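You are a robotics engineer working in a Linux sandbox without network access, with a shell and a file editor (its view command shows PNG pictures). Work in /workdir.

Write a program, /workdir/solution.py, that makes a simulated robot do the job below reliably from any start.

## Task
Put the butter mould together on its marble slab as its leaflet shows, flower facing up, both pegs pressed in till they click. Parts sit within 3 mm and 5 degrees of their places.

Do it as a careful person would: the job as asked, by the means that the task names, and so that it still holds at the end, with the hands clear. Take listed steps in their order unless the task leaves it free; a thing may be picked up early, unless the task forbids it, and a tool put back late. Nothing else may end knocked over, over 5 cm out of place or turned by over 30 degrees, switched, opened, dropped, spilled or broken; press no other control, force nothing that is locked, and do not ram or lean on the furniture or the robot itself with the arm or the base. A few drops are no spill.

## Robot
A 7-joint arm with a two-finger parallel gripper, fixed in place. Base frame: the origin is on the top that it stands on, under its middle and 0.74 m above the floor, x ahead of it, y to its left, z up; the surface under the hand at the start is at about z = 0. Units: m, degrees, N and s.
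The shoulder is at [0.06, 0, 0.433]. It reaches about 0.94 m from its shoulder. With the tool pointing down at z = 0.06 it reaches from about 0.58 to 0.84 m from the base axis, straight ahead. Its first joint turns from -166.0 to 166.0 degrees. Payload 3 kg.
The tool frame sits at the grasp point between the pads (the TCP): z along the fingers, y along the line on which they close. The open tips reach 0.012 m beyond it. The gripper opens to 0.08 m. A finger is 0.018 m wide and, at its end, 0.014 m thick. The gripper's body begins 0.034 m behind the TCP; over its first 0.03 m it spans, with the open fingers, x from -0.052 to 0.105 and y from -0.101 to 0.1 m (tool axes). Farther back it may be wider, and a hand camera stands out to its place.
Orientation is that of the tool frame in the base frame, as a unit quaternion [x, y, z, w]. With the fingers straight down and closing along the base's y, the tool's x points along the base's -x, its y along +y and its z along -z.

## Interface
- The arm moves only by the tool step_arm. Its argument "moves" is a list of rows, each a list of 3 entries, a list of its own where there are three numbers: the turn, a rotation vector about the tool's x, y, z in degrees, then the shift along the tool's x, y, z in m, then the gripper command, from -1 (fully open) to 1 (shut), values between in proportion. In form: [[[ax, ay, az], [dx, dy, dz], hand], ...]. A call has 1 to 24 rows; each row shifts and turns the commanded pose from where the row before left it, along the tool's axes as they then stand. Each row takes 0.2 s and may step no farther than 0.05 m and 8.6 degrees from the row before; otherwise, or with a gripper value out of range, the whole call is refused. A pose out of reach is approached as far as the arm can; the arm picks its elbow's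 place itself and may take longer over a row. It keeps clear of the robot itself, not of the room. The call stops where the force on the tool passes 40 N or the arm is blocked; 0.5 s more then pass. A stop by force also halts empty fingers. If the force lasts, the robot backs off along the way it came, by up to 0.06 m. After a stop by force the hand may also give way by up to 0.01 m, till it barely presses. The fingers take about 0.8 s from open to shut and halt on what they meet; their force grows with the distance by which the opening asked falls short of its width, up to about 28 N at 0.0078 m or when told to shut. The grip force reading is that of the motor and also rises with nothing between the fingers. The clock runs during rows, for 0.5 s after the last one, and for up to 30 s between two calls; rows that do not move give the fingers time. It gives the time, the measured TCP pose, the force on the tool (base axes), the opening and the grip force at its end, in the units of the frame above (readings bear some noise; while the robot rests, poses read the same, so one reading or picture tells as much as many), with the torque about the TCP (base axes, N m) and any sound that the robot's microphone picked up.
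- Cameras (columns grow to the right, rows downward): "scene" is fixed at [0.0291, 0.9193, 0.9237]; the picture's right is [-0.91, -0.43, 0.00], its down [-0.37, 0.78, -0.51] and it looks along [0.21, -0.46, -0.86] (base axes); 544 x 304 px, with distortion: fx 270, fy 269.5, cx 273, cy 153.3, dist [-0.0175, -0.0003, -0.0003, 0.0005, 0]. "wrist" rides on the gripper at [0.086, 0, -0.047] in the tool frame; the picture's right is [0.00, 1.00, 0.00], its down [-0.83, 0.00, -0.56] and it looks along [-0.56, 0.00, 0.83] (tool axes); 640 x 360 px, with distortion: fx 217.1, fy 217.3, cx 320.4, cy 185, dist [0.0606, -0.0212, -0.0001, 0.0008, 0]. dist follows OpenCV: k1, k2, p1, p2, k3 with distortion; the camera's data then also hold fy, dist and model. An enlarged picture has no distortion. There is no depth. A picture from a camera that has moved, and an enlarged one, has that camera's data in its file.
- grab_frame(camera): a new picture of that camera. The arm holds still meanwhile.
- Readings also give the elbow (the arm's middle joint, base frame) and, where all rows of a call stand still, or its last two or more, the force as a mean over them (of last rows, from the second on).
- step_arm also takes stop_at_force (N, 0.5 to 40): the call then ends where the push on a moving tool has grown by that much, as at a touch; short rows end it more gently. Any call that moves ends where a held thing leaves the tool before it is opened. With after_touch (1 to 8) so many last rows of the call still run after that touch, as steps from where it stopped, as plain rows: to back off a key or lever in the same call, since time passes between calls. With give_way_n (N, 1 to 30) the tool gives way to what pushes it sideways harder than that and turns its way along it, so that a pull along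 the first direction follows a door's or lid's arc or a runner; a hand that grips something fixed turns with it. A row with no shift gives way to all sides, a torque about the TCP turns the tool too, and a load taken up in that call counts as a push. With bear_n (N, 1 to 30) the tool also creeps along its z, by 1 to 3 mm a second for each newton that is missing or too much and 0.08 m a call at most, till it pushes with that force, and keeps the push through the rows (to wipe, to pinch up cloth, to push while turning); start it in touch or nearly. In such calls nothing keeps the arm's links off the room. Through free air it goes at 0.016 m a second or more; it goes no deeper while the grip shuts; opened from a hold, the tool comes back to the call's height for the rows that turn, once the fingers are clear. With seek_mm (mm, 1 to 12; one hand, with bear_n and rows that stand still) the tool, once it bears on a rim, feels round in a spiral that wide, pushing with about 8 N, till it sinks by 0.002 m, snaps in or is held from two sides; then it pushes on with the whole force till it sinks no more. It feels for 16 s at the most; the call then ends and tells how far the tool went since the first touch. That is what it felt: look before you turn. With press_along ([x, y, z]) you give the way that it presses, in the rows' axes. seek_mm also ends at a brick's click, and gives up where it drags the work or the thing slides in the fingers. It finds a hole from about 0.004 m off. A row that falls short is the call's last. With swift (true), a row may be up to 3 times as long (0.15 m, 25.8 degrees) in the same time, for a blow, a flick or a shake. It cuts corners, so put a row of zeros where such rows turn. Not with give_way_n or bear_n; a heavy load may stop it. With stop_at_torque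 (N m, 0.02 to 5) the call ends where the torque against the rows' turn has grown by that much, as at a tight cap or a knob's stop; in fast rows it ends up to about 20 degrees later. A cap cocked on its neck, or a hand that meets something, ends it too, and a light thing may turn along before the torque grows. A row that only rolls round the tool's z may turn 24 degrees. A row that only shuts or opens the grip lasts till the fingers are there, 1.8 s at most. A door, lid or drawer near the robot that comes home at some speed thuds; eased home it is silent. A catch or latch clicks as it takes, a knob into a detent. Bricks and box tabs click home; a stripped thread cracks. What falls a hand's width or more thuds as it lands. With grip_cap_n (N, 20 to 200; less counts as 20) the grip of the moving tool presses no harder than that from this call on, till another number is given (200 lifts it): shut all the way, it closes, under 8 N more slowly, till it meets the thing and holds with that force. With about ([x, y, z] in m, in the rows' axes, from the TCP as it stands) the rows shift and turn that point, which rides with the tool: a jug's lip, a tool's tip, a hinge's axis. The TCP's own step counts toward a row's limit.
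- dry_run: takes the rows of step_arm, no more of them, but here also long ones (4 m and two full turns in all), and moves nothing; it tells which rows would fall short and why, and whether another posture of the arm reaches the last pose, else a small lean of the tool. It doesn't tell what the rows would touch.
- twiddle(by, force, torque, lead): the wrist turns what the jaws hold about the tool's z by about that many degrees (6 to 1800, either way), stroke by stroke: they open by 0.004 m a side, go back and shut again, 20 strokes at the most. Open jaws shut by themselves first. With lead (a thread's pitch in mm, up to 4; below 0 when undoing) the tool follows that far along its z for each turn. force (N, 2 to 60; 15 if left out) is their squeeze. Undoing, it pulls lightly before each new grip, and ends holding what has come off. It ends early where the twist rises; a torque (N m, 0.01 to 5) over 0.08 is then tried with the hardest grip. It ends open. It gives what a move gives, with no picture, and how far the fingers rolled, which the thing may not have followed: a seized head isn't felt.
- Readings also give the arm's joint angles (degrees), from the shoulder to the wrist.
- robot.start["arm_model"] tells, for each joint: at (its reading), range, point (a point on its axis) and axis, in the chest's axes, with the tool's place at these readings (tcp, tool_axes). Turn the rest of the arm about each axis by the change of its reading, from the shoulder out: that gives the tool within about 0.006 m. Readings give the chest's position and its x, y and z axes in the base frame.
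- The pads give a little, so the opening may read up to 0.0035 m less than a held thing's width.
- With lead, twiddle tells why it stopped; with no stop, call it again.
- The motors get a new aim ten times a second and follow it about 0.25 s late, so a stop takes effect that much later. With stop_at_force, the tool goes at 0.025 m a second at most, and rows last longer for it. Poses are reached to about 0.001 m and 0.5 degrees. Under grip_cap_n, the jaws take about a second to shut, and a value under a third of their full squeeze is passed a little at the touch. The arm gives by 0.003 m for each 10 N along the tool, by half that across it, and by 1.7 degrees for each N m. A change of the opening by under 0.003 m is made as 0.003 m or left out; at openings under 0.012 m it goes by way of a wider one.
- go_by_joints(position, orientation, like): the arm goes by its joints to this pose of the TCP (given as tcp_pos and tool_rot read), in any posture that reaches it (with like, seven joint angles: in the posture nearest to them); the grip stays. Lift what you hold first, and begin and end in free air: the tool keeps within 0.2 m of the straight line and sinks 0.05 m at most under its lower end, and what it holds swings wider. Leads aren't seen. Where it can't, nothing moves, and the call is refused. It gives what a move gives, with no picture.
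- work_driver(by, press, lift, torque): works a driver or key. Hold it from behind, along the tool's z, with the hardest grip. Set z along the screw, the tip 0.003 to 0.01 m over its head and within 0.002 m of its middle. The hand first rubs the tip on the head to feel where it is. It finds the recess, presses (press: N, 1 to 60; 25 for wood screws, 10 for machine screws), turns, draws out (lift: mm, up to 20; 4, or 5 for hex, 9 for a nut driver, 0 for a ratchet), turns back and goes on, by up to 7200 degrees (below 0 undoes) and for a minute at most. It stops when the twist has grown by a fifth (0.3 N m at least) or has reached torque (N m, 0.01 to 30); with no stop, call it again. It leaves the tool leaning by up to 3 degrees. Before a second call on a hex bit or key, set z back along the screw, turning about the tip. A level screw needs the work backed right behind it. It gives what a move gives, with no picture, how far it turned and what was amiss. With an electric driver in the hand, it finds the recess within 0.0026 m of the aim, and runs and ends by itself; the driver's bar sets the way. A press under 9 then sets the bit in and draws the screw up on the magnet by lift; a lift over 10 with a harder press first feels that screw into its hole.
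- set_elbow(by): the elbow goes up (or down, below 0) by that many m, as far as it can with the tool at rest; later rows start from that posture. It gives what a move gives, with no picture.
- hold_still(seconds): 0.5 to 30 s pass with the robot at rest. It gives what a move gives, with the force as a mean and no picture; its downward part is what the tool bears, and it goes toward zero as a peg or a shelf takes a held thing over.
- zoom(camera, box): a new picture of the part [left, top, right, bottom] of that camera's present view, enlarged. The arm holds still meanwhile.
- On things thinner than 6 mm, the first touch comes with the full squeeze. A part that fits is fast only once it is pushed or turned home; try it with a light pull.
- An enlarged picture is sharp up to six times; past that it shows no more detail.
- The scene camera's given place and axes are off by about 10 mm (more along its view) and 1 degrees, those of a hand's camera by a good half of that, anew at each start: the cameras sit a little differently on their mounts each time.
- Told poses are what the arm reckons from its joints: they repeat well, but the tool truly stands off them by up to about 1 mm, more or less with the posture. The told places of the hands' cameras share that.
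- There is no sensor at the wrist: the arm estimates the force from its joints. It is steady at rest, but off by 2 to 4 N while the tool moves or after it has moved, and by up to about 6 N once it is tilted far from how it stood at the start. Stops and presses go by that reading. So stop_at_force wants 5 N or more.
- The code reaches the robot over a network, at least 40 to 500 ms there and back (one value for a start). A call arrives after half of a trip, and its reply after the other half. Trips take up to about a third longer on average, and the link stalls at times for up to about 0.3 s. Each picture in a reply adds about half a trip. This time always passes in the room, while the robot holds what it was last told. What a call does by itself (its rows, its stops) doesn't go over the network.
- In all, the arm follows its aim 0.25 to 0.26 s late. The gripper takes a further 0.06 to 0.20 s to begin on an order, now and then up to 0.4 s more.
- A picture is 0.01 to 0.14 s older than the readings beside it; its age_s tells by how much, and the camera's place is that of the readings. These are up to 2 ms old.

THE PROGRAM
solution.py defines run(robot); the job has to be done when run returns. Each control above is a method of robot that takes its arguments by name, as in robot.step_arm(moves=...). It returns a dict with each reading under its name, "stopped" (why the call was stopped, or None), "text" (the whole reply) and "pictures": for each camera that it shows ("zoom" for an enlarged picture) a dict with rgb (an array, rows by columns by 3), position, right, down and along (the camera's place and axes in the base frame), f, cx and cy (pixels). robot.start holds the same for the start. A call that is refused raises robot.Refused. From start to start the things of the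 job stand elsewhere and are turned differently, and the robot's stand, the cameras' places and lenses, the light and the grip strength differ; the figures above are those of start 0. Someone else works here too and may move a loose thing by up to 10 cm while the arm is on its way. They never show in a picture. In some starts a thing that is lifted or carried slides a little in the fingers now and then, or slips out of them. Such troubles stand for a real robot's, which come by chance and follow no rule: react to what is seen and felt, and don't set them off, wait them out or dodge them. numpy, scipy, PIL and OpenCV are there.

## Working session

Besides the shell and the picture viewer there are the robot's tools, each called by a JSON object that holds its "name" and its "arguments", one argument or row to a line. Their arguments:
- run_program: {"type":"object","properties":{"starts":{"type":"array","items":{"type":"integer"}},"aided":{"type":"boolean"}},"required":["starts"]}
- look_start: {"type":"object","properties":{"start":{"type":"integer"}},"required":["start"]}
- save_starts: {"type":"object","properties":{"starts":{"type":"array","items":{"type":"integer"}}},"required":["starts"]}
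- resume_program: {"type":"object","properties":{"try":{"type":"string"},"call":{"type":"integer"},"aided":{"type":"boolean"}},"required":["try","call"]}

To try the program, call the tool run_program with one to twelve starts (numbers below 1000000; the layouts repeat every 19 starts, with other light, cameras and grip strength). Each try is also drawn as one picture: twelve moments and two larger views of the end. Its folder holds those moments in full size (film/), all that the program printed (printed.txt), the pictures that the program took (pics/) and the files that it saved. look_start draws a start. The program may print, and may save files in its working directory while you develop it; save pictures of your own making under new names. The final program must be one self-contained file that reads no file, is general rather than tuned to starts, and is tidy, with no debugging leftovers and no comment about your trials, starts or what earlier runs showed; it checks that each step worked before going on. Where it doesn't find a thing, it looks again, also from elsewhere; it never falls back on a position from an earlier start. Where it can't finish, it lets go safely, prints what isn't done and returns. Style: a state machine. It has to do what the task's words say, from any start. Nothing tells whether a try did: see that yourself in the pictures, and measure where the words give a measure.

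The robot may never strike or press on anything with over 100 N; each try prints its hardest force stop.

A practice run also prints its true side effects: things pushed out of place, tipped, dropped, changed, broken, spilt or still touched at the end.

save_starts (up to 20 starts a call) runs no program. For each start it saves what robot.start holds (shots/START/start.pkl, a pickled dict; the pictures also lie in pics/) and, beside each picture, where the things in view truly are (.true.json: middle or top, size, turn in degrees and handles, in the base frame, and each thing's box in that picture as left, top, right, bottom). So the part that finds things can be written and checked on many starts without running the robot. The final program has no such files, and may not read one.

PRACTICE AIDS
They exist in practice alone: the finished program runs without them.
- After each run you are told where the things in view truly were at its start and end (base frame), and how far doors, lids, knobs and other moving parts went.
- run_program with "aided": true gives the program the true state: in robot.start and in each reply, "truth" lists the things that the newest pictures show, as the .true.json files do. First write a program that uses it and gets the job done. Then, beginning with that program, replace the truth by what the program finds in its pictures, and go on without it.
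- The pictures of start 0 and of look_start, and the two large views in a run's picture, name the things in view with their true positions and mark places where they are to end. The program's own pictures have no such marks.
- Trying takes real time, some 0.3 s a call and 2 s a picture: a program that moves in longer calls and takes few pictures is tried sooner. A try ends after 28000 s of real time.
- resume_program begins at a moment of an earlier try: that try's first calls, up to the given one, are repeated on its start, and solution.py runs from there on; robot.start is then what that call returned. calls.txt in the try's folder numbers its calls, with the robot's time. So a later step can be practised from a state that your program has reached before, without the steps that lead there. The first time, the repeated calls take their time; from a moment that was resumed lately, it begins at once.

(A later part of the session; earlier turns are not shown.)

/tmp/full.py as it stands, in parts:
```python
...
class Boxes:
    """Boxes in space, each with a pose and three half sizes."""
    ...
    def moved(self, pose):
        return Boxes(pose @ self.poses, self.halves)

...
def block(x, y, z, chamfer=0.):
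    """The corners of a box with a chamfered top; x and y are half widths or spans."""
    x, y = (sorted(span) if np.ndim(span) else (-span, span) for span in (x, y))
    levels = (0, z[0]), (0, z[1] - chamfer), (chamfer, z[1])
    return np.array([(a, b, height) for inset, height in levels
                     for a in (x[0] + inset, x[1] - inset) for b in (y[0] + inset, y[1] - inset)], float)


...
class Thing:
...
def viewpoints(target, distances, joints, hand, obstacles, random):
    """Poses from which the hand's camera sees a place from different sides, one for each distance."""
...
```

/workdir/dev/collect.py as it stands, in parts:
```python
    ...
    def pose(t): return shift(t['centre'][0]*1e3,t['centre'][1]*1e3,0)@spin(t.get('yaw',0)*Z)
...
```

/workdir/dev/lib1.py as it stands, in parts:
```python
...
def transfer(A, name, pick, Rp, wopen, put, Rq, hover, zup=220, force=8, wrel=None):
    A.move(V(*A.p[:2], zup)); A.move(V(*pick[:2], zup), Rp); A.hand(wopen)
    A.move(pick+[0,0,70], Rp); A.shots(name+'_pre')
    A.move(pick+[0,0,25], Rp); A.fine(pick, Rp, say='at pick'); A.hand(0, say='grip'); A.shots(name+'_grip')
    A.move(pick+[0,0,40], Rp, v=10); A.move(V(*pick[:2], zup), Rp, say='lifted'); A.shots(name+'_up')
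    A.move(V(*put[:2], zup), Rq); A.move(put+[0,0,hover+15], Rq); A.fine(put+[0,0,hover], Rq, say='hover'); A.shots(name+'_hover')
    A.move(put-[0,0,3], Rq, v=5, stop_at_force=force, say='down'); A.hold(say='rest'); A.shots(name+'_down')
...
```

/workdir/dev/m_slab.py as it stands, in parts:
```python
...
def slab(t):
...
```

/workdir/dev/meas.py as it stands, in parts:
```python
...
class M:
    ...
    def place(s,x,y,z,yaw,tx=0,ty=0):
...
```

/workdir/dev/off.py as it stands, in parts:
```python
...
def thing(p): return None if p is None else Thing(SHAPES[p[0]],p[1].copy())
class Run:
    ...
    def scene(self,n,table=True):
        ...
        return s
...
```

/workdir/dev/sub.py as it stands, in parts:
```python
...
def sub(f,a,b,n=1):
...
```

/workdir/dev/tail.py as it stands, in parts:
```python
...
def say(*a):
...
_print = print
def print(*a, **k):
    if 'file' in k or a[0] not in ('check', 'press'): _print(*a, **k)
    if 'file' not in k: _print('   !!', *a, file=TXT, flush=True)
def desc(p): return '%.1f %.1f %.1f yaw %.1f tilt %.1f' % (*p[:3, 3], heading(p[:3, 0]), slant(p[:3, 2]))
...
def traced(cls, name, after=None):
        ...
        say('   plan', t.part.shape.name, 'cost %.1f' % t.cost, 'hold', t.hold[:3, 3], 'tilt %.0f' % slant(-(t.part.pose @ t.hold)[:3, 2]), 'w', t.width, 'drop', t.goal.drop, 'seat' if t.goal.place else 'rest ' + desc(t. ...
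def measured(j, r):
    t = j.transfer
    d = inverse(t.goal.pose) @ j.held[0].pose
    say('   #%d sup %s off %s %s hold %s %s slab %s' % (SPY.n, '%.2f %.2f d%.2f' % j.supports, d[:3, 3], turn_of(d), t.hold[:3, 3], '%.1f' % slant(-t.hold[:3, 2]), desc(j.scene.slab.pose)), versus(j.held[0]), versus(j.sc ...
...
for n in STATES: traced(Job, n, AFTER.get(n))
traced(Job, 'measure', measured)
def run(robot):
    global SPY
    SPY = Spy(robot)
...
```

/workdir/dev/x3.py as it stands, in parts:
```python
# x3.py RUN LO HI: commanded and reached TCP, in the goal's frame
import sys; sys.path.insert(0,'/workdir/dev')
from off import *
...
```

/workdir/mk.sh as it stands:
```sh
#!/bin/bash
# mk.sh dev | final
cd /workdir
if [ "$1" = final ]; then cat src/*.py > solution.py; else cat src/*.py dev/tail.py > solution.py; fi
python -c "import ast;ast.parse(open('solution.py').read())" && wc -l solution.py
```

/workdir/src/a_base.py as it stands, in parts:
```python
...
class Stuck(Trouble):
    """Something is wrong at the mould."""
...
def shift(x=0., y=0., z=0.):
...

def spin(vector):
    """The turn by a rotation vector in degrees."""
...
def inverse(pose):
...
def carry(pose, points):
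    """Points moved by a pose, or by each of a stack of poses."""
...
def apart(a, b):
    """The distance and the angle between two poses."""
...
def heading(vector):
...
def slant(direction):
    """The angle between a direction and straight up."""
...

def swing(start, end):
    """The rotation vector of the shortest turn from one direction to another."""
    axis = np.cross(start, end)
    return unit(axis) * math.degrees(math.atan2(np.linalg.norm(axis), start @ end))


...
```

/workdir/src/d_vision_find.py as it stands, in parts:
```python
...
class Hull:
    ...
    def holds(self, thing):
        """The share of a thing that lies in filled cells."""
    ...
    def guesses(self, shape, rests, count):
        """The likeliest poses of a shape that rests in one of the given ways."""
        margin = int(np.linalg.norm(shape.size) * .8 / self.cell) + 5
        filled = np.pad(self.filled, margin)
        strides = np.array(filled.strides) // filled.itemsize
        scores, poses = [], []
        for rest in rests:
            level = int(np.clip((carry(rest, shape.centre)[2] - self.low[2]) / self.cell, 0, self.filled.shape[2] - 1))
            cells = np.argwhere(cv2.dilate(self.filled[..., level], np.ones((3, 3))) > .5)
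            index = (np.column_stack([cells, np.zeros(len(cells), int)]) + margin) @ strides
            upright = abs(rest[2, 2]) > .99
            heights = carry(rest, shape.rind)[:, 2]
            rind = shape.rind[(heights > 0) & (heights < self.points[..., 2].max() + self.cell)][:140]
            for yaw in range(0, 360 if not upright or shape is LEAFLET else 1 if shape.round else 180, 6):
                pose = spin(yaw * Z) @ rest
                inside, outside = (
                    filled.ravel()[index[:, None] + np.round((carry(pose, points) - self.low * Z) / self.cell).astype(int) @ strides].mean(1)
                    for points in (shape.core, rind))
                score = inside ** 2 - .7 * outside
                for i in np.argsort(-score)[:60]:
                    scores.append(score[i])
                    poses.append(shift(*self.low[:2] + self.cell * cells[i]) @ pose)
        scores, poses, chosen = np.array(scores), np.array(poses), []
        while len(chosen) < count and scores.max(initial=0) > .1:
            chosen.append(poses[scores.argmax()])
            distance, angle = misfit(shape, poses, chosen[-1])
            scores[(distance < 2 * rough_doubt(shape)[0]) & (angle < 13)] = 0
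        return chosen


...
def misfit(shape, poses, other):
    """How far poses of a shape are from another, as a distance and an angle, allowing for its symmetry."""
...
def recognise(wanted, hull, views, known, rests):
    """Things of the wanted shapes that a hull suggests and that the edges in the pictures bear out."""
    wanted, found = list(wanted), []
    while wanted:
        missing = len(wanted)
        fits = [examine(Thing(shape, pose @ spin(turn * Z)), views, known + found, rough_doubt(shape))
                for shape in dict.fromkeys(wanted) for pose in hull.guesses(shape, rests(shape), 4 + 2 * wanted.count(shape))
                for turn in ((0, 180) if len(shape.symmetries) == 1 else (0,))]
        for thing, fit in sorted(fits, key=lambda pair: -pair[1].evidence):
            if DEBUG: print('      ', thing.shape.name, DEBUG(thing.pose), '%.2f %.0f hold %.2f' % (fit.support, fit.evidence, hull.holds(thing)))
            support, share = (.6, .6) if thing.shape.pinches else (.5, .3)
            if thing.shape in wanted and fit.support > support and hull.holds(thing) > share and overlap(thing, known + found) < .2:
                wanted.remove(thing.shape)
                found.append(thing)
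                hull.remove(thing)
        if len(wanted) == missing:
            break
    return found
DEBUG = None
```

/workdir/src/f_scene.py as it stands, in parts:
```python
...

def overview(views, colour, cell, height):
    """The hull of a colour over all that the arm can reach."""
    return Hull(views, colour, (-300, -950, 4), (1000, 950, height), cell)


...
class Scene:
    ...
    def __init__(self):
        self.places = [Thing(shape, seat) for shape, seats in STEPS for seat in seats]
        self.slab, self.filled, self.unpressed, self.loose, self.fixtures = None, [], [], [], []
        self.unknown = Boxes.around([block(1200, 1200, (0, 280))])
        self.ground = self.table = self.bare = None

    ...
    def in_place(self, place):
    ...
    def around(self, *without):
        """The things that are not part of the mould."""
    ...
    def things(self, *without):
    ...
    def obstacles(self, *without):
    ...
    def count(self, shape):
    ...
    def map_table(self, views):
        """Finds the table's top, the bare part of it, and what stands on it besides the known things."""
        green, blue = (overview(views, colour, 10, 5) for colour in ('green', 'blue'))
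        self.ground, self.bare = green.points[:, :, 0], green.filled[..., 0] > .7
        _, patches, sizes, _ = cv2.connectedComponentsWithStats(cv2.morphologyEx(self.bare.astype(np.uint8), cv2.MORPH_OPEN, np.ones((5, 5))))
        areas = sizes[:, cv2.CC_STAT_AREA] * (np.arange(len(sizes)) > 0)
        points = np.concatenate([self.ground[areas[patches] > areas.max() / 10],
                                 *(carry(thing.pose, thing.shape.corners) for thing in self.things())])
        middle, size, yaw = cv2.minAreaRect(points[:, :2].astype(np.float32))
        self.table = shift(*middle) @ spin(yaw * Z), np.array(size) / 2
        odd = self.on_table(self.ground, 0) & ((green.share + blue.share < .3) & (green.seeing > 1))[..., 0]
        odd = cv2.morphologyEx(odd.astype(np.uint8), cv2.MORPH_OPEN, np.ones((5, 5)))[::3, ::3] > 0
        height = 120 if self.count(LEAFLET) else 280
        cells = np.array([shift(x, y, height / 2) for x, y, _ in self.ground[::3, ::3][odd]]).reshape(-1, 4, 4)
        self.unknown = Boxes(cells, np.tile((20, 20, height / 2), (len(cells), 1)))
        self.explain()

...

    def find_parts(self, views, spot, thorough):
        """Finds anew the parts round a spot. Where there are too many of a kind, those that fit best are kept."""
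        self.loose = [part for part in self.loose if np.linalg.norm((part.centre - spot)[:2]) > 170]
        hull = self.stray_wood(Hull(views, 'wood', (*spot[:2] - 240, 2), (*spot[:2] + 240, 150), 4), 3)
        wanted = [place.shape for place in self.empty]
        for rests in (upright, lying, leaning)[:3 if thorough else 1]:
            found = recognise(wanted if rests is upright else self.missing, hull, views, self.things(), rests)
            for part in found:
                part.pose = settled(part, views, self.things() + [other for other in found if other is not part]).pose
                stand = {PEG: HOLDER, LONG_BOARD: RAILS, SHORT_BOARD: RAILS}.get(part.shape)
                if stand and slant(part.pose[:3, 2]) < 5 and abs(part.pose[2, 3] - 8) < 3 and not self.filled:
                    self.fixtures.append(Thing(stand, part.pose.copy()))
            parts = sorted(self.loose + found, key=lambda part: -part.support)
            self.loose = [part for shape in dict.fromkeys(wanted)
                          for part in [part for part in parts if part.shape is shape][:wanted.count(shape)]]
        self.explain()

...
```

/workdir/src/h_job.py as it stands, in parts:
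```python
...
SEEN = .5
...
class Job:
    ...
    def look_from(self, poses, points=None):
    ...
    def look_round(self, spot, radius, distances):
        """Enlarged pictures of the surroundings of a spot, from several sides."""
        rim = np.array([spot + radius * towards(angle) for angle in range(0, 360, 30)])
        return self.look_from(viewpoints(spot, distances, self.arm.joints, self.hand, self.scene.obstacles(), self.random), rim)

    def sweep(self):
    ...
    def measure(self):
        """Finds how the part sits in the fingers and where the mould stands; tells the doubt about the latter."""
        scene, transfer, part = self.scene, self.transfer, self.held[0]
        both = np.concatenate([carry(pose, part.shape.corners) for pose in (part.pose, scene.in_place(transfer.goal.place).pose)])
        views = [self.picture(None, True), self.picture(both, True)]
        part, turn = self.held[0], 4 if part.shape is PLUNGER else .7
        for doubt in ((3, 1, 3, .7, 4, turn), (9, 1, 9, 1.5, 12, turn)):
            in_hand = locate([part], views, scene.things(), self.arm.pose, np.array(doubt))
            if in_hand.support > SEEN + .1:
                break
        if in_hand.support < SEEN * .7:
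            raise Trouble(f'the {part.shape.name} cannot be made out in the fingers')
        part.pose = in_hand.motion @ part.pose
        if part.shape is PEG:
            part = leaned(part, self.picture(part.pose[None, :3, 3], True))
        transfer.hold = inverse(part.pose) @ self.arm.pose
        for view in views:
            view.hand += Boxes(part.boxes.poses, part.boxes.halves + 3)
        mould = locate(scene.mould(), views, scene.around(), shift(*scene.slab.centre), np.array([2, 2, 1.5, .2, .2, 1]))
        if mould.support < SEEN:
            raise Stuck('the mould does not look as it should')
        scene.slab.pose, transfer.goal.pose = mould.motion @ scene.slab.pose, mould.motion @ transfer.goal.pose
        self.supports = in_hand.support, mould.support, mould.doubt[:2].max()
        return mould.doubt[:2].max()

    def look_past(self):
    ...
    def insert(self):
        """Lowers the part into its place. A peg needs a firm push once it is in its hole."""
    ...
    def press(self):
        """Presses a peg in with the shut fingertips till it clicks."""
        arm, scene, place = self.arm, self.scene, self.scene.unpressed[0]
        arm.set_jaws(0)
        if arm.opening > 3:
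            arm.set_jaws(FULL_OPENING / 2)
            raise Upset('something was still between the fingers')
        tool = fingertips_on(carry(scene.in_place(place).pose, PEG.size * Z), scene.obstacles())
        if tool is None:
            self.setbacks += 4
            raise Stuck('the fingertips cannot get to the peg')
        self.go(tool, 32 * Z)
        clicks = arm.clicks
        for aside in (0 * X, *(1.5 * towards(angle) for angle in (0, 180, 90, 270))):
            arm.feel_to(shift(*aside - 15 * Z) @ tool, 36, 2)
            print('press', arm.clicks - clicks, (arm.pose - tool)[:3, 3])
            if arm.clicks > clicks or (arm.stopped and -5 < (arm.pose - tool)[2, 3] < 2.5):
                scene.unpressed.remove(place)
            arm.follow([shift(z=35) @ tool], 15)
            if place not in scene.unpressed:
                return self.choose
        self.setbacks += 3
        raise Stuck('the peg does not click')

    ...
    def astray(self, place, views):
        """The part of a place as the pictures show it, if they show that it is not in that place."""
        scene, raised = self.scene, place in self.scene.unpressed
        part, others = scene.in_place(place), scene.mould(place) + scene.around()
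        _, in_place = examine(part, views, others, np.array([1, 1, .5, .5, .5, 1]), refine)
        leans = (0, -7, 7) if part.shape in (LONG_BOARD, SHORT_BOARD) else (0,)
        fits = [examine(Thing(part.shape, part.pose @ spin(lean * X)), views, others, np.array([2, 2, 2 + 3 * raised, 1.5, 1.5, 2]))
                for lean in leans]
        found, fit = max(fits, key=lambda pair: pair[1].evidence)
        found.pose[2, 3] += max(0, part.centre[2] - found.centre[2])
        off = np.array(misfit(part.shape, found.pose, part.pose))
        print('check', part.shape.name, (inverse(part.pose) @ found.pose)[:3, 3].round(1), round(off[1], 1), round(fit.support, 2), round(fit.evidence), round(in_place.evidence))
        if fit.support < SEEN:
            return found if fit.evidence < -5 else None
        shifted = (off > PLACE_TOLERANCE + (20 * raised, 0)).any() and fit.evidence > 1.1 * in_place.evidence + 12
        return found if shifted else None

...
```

View /workdir/start0/pics/000_scene.png

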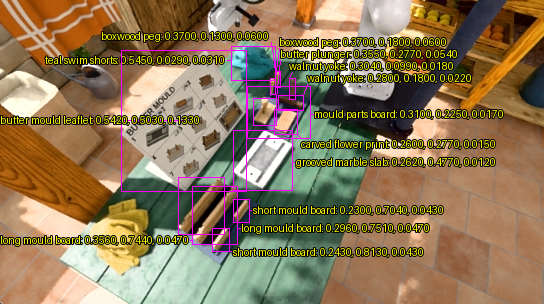

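```bash
cd /workdir/dev; cat > /tmp/e.py <<'E'
import sys; sys.path.insert(0,'/workdir/dev')
from sub import sub
f='src/h_job.py'
sub(f,'''        mould = locate(scene.mould(), views, scene.around(), shift(*scene.slab.centre), np.array([2, 2, 1.5, .2, .2, 1]))
        if mould.support < SEEN:
            raise Stuck('the mould does not look as it should')
        scene.slab.pose, transfer.goal.pose = mould.motion @ scene.slab.pose, mould.motion @ transfer.goal.pose
        self.supports = in_hand.support, mould.support, mould.doubt[:2].max()
        return mould.doubt[:2].max()
''','''        seat, scene.slab.pose = inverse(scene.slab.pose) @ transfer.goal.pose, level(scene.slab.pose)
        mould = scene.mould()
        for other in mould[1:]:
            other.slack = part.shape is LONG_BOARD
        fit = locate(mould, views, scene.around(), shift(*scene.slab.centre), np.array([2, 2, 1.5, .2, .2, .5]))
        if fit.support < SEEN:
            raise Stuck('the mould does not look as it should')
        scene.slab.pose = fit.motion @ scene.slab.pose
        transfer.goal.pose = scene.slab.pose @ seat
        return fit.doubt[:2].max()
''')
sub(f,'''        """Finds how the part sits in the fingers and where the mould stands; tells the doubt about the latter."""
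''','''        """Finds how the part sits in the fingers and where the mould stands; tells the doubt about the latter.

        A long board goes into the slab itself, so for it the play of the other parts must not count.
        """
''')
sub(f,'''            print('press', arm.clicks - clicks, (arm.pose - tool)[:3, 3])
''','')
sub(f,'''        print('check', part.shape.name, (inverse(part.pose) @ found.pose)[:3, 3].round(1), round(off[1], 1), round(fit.support, 2), round(fit.evidence), round(in_place.evidence))
''','')
sub(f,'''        return self.look_from(viewpoints(spot, distances, self.arm.joints, self.hand, self.scene.obstacles(), self.random), rim)
''','''        obstacles = sum(self.scene.fences, self.scene.obstacles())
        return self.look_from(viewpoints(spot, distances, self.arm.joints, self.hand, obstacles, self.random), rim)
''')
sub('src/a_base.py','''def swing(start, end):''','''def level(pose):
    """The pose flat on the table that has the same place and heading."""
    return shift(*pose[:2, 3]) @ spin(heading(pose[:3, 0]) * Z)


def swing(start, end):''')
f='src/f_scene.py'
sub(f,'''self.slab, self.filled, self.unpressed, self.loose, self.fixtures = None, [], [], [], []''',
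'''self.slab, self.filled, self.unpressed, self.loose, self.fixtures, self.fences = None, [], [], [], [], []''')
sub(f,'''        self.table = shift(*middle) @ spin(yaw * Z), np.array(size) / 2
''','''        self.table = shift(*middle) @ spin(yaw * Z), np.array(size) / 2
        edges = [self.table[0] @ spin(90 * side * Z) @ shift(size[side % 2] / 2) for side in range(4)]
        self.fences = [FENCE.moved(edge) for edge in edges if inverse(edge)[0, 3] < -350]
''')
sub(f,'''def overview(views''','''FENCE = Boxes.around([block((40, 400), 1500, (0, 1200))])
STANDS = {PEG: HOLDER, LONG_BOARD: RAILS, SHORT_BOARD: RAILS}


def overview(views''')
sub(f,'''        """Finds the table's top, the bare part of it, and what stands on it besides the known things."""
''','''        """Finds the table's top, the bare part of it, and what stands on it besides the known things.

        What is beyond its far edges is not known, so they get fences.
        """
''')
sub(f,'''                stand = {PEG: HOLDER, LONG_BOARD: RAILS, SHORT_BOARD: RAILS}.get(part.shape)
                if stand and slant(part.pose[:3, 2]) < 5 and abs(part.pose[2, 3] - 8) < 3 and not self.filled:
                    self.fixtures.append(Thing(stand, part.pose.copy()))
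''','''                self.note_stand(part)
''')
sub(f,'''    def find_parts(self''','''    def note_stand(self, part):
        """Until the first part is placed, a board or peg that is upright on a tray shows where its stand is."""
        stand = STANDS.get(part.shape)
        in_stand = stand and slant(part.pose[:3, 2]) < 5 and abs(part.pose[2, 3] - 8) < 3 and not self.filled
        if in_stand and all(apart(other.pose, part.pose)[0] > 20 for other in self.fixtures if other.shape is stand):
            self.fixtures.append(Thing(stand, part.pose.copy()))

    def find_parts(self''')
f='src/d_vision_find.py'
sub(f,'''            if DEBUG: print('      ', thing.shape.name, DEBUG(thing.pose), '%.2f %.0f hold %.2f' % (fit.support, fit.evidence, hull.holds(thing)))
''','')
sub(f,'DEBUG = None\n','')
sub(f,'''            level = int(np.clip((carry(rest, shape.centre)[2] - self.low[2]) / self.cell, 0, self.filled.shape[2] - 1))
            cells = np.argwhere(cv2.dilate(self.filled[..., level], np.ones((3, 3))) > .5)''','''            layer = int(np.clip((carry(rest, shape.centre)[2] - self.low[2]) / self.cell, 0, self.filled.shape[2] - 1))
            cells = np.argwhere(cv2.dilate(self.filled[..., layer], np.ones((3, 3))) > .5)''')
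f='dev/tail.py'
sub(f,'''def measured(j, r):
    t = j.transfer
''','''FITS = []
_locate, _examine = locate, examine
def locate(*a, **k):
    FITS[:] = FITS[-3:] + [_locate(*a, **k)]
    return FITS[-1]
SEENS = []
def examine(thing, views, others, doubt, fitter=locate):
    SEENS[:] = SEENS[-6:] + [_examine(thing, views, others, doubt, fitter)]
    return SEENS[-1]
def checked(j, r, place, views):
    k = 3 if place.shape in (LONG_BOARD, SHORT_BOARD) else 1
    found, fit = max(SEENS[-k:], key=lambda pair: pair[1].evidence); part = j.scene.in_place(place)
    say('   check', part.shape.name, (inverse(part.pose) @ found.pose)[:3, 3].round(1), round(misfit(part.shape, found.pose, part.pose)[1], 1), round(fit.support, 2), round(fit.evidence), round(SEENS[-k - 1][1].evidence), 'ASTRAY' if r else '')
def measured(j, r):
    t = j.transfer
    j.supports = FITS[-2].support, FITS[-1].support, r
''')
sub(f,'''traced(Job, 'measure', measured)
''','''traced(Job, 'measure', measured)
traced(Job, 'astray', checked)
''')
sub(f,'''    if 'file' in k or a[0] not in ('check', 'press'): _print(*a, **k)
''','''    _print(*a, **k)
''')
E
python /tmp/e.py; cd ..; ./mk.sh final; cat dev/lint.py | head -40; python dev/lint.py; awk 'length>130{print FILENAME": "FNR": "length}' src/*.py
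```

```text
2064 solution.py
import ast,builtins,sys,re,collections
src=open(sys.argv[1] if len(sys.argv)>1 else '/workdir/solution.py').read();tree=ast.parse(src)
defined=set(dir(builtins));attrs=set();used=collections.Counter();uattr=collections.Counter();tops=[]
for n in ast.walk(tree):
    if isinstance(n,(ast.FunctionDef,ast.ClassDef)): defined.add(n.name);attrs.add(n.name);tops.append(n.name)
    elif isinstance(n,ast.arg): defined.add(n.arg)
    elif isinstance(n,ast.Name):
        if isinstance(n.ctx,ast.Store): defined.add(n.id);attrs.add(n.id);tops.append(n.id)
        else: used[n.id]+=1
    elif isinstance(n,ast.alias): defined.add((n.asname or n.name));tops.append(n.asname or n.name)
    elif isinstance(n,ast.ExceptHandler) and n.name: defined.add(n.name)
    elif isinstance(n,ast.Attribute):
        if isinstance(n.ctx,ast.Store): attrs.add(n.attr);tops.append(n.attr)
        else: uattr[n.attr]+=1
print('undefined',[u for u in used if u not in defined])
print('unused',sorted({t for t in tops if not used[t] and not uattr[t] and not t.startswith('_')}))
own={n.attr for n in ast.walk(tree) if isinstance(n,ast.Attribute) and re.search(r'(self|scene|arm|transfer|goal|view|eye|fit|hull|shape|part|place)$',ast.unparse(n.value))}
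print('odd attrs',sorted(own-attrs))
print('long lines',[i+1 for i,l in enumerate(src.split('\n')) if len(l)>135][:30])
undefined []
unused []
odd attrs ['equations', 'neighbors', 'simplices']
long lines [970, 1167, 1316]
src/a_base.py: 188: 131
src/b_shapes.py: 230: 134
src/d_vision.py: 41: 132
src/d_vision.py: 210: 135
src/d_vision_find.py: 47: 141
src/d_vision_find.py: 139: 132
src/e_route.py: 69: 132
src/e_route.py: 99: 143
src/f_scene.py: 23: 132
src/f_scene.py: 144: 142
src/g_plan.py: 158: 133
src/h_job.py: 132: 133
src/h_job.py: 263: 132
src/h_job.py: 439: 132
```

```bash
cd /workdir; for d in runs/02[3-6]_*; do [ -f $d/log.txt ] || continue; awk -v d=$(basename $d) '/plan .* cost/{p=$2" "$3} /^[A-Z_]+ #/{s=$1" "$2} /left the tool|slipped out|not where it was|cannot be made out/{x=$0; sub(/.*tcp=/,"tcp=",x); print d, s, p, substr(x,1,60)}' $d/log.txt; done | grep -v 'slipped out'
```

```text
023_start14 BRING #94 long board tcp=[369.1 530.6 104.4] w=0.0 q=[  44.   44.   15.  110.  -2
024_start0 BRING #145 short board tcp=[248.7 680.3 138.7] w=0.0 q=[74. 50.  1. 89. -2. 39. 12.
024_start13 BRING #53 flower print tcp=[ 162.6 -299.3  148. ] w=0.0 q=[-82.  11.  22. 169.  43.
024_start13 APPROACH #83 flower print    !! approach: the flower print is not where it was
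024_start4 BRING #51 flower print tcp=[ 133.  -220.2  106.7] w=10.6 q=[ -86.   22.   -2.  158.
024_start4 BRING #95 long board tcp=[526.7  88.3 113.8] w=0.0 q=[ 11.  27.   0. 139.  -1.  1
024_start4 BRING #180 short board tcp=[523.  169.5  95.9] w=0.0 q=[ 22.  36.   0. 122. -12.  4
024_start5 APPROACH #56 flower print    !! approach: the flower print is not where it was
024_start8 BRING #74 long board tcp=[281.6 649.5 114.9] w=0.0 q=[ 69.  50.   2.  92.  -2.  3
025_start15 ALIGN #57 flower print tcp=[ 302.9 -141.9   53.2] w=9.8 q=[-37.  30.   7. 162.  11.
025_start15 APPROACH #107 long board    !! approach: the long board is not where it was
025_start15 BRING #123 long board tcp=[546.5  44.7 117.9] w=0.0 q=[  6.  29.   0. 131. -10.  2
025_start15 APPROACH #347 yoke cost    !! approach: the yoke is not where it was
025_start18 BRING #242 yoke cost tcp=[  45.  -271.3   69.5] w=0.0 q=[ -76.   28.   -8.  153. 
025_start22 APPROACH #89 long board    !! approach: the long board is not where it was
025_start26 BRING #50 flower print tcp=[259.5 -54.   87.3] w=27.9 q=[ 14.  26. -11. 160. 137.  
025_start26 INSPECT #243 peg cost    !! inspect: the slab is not where it was
025_start37 APPROACH #89 long board    !! approach: the long board is not where it was
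025_start37 APPROACH #238 long board    !! approach: the long board is not where it was
025_start9 APPROACH #85 long board    !! approach: the long board is not where it was
026_start39 BRING #119 long board tcp=[302.7 394.3 119.3] w=0.0 q=[ 60.  29.   0. 130. -14.  4
026_start39 BRING #153 long board tcp=[242.4 410.7 118. ] w=0.0 q=[ 65.  26.   1. 138. -10.  2
026_start39 APPROACH #253 yoke cost    !! approach: the yoke is not where it was
026_start39 APPROACH #304 peg cost    !! approach: the peg is not where it was
026_start39 APPROACH #385 peg cost    !! approach: the peg is not where it was
026_start45 BRING #269 plunger cost tcp=[423.8  28.  191.5] w=0.0 q=[  4.   2.   0. 166.   0.   
026_start51 BRING #111 long board tcp=[490.6  52.9 118.6] w=0.0 q=[ 11.  26.  -1. 136. -19.  3
026_start53 APPROACH #97 long board    !! approach: the long board is not where it was
026_start53 APPROACH #106 long board    !! approach: the long board is not where it was
026_start56 BRING #163 short board tcp=[437.  182.1  96.3] w=0.0 q=[ 29.  29.  -1. 137. -14.  3
026_start56 SEARCH #164 short board tcp=[437.  182.   96.1] w=0.0 q=[ 29.  29.  -1. 137. -14.  3
026_start56 BRING #222 yoke cost tcp=[   1.1 -309.6   99.6] w=0.0 q=[-85.  21. -16. 162. -26.
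```

```bash
cd /workdir; ./mk.sh dev; cp -r src bak/src_028
```

```text
2205 solution.py
```

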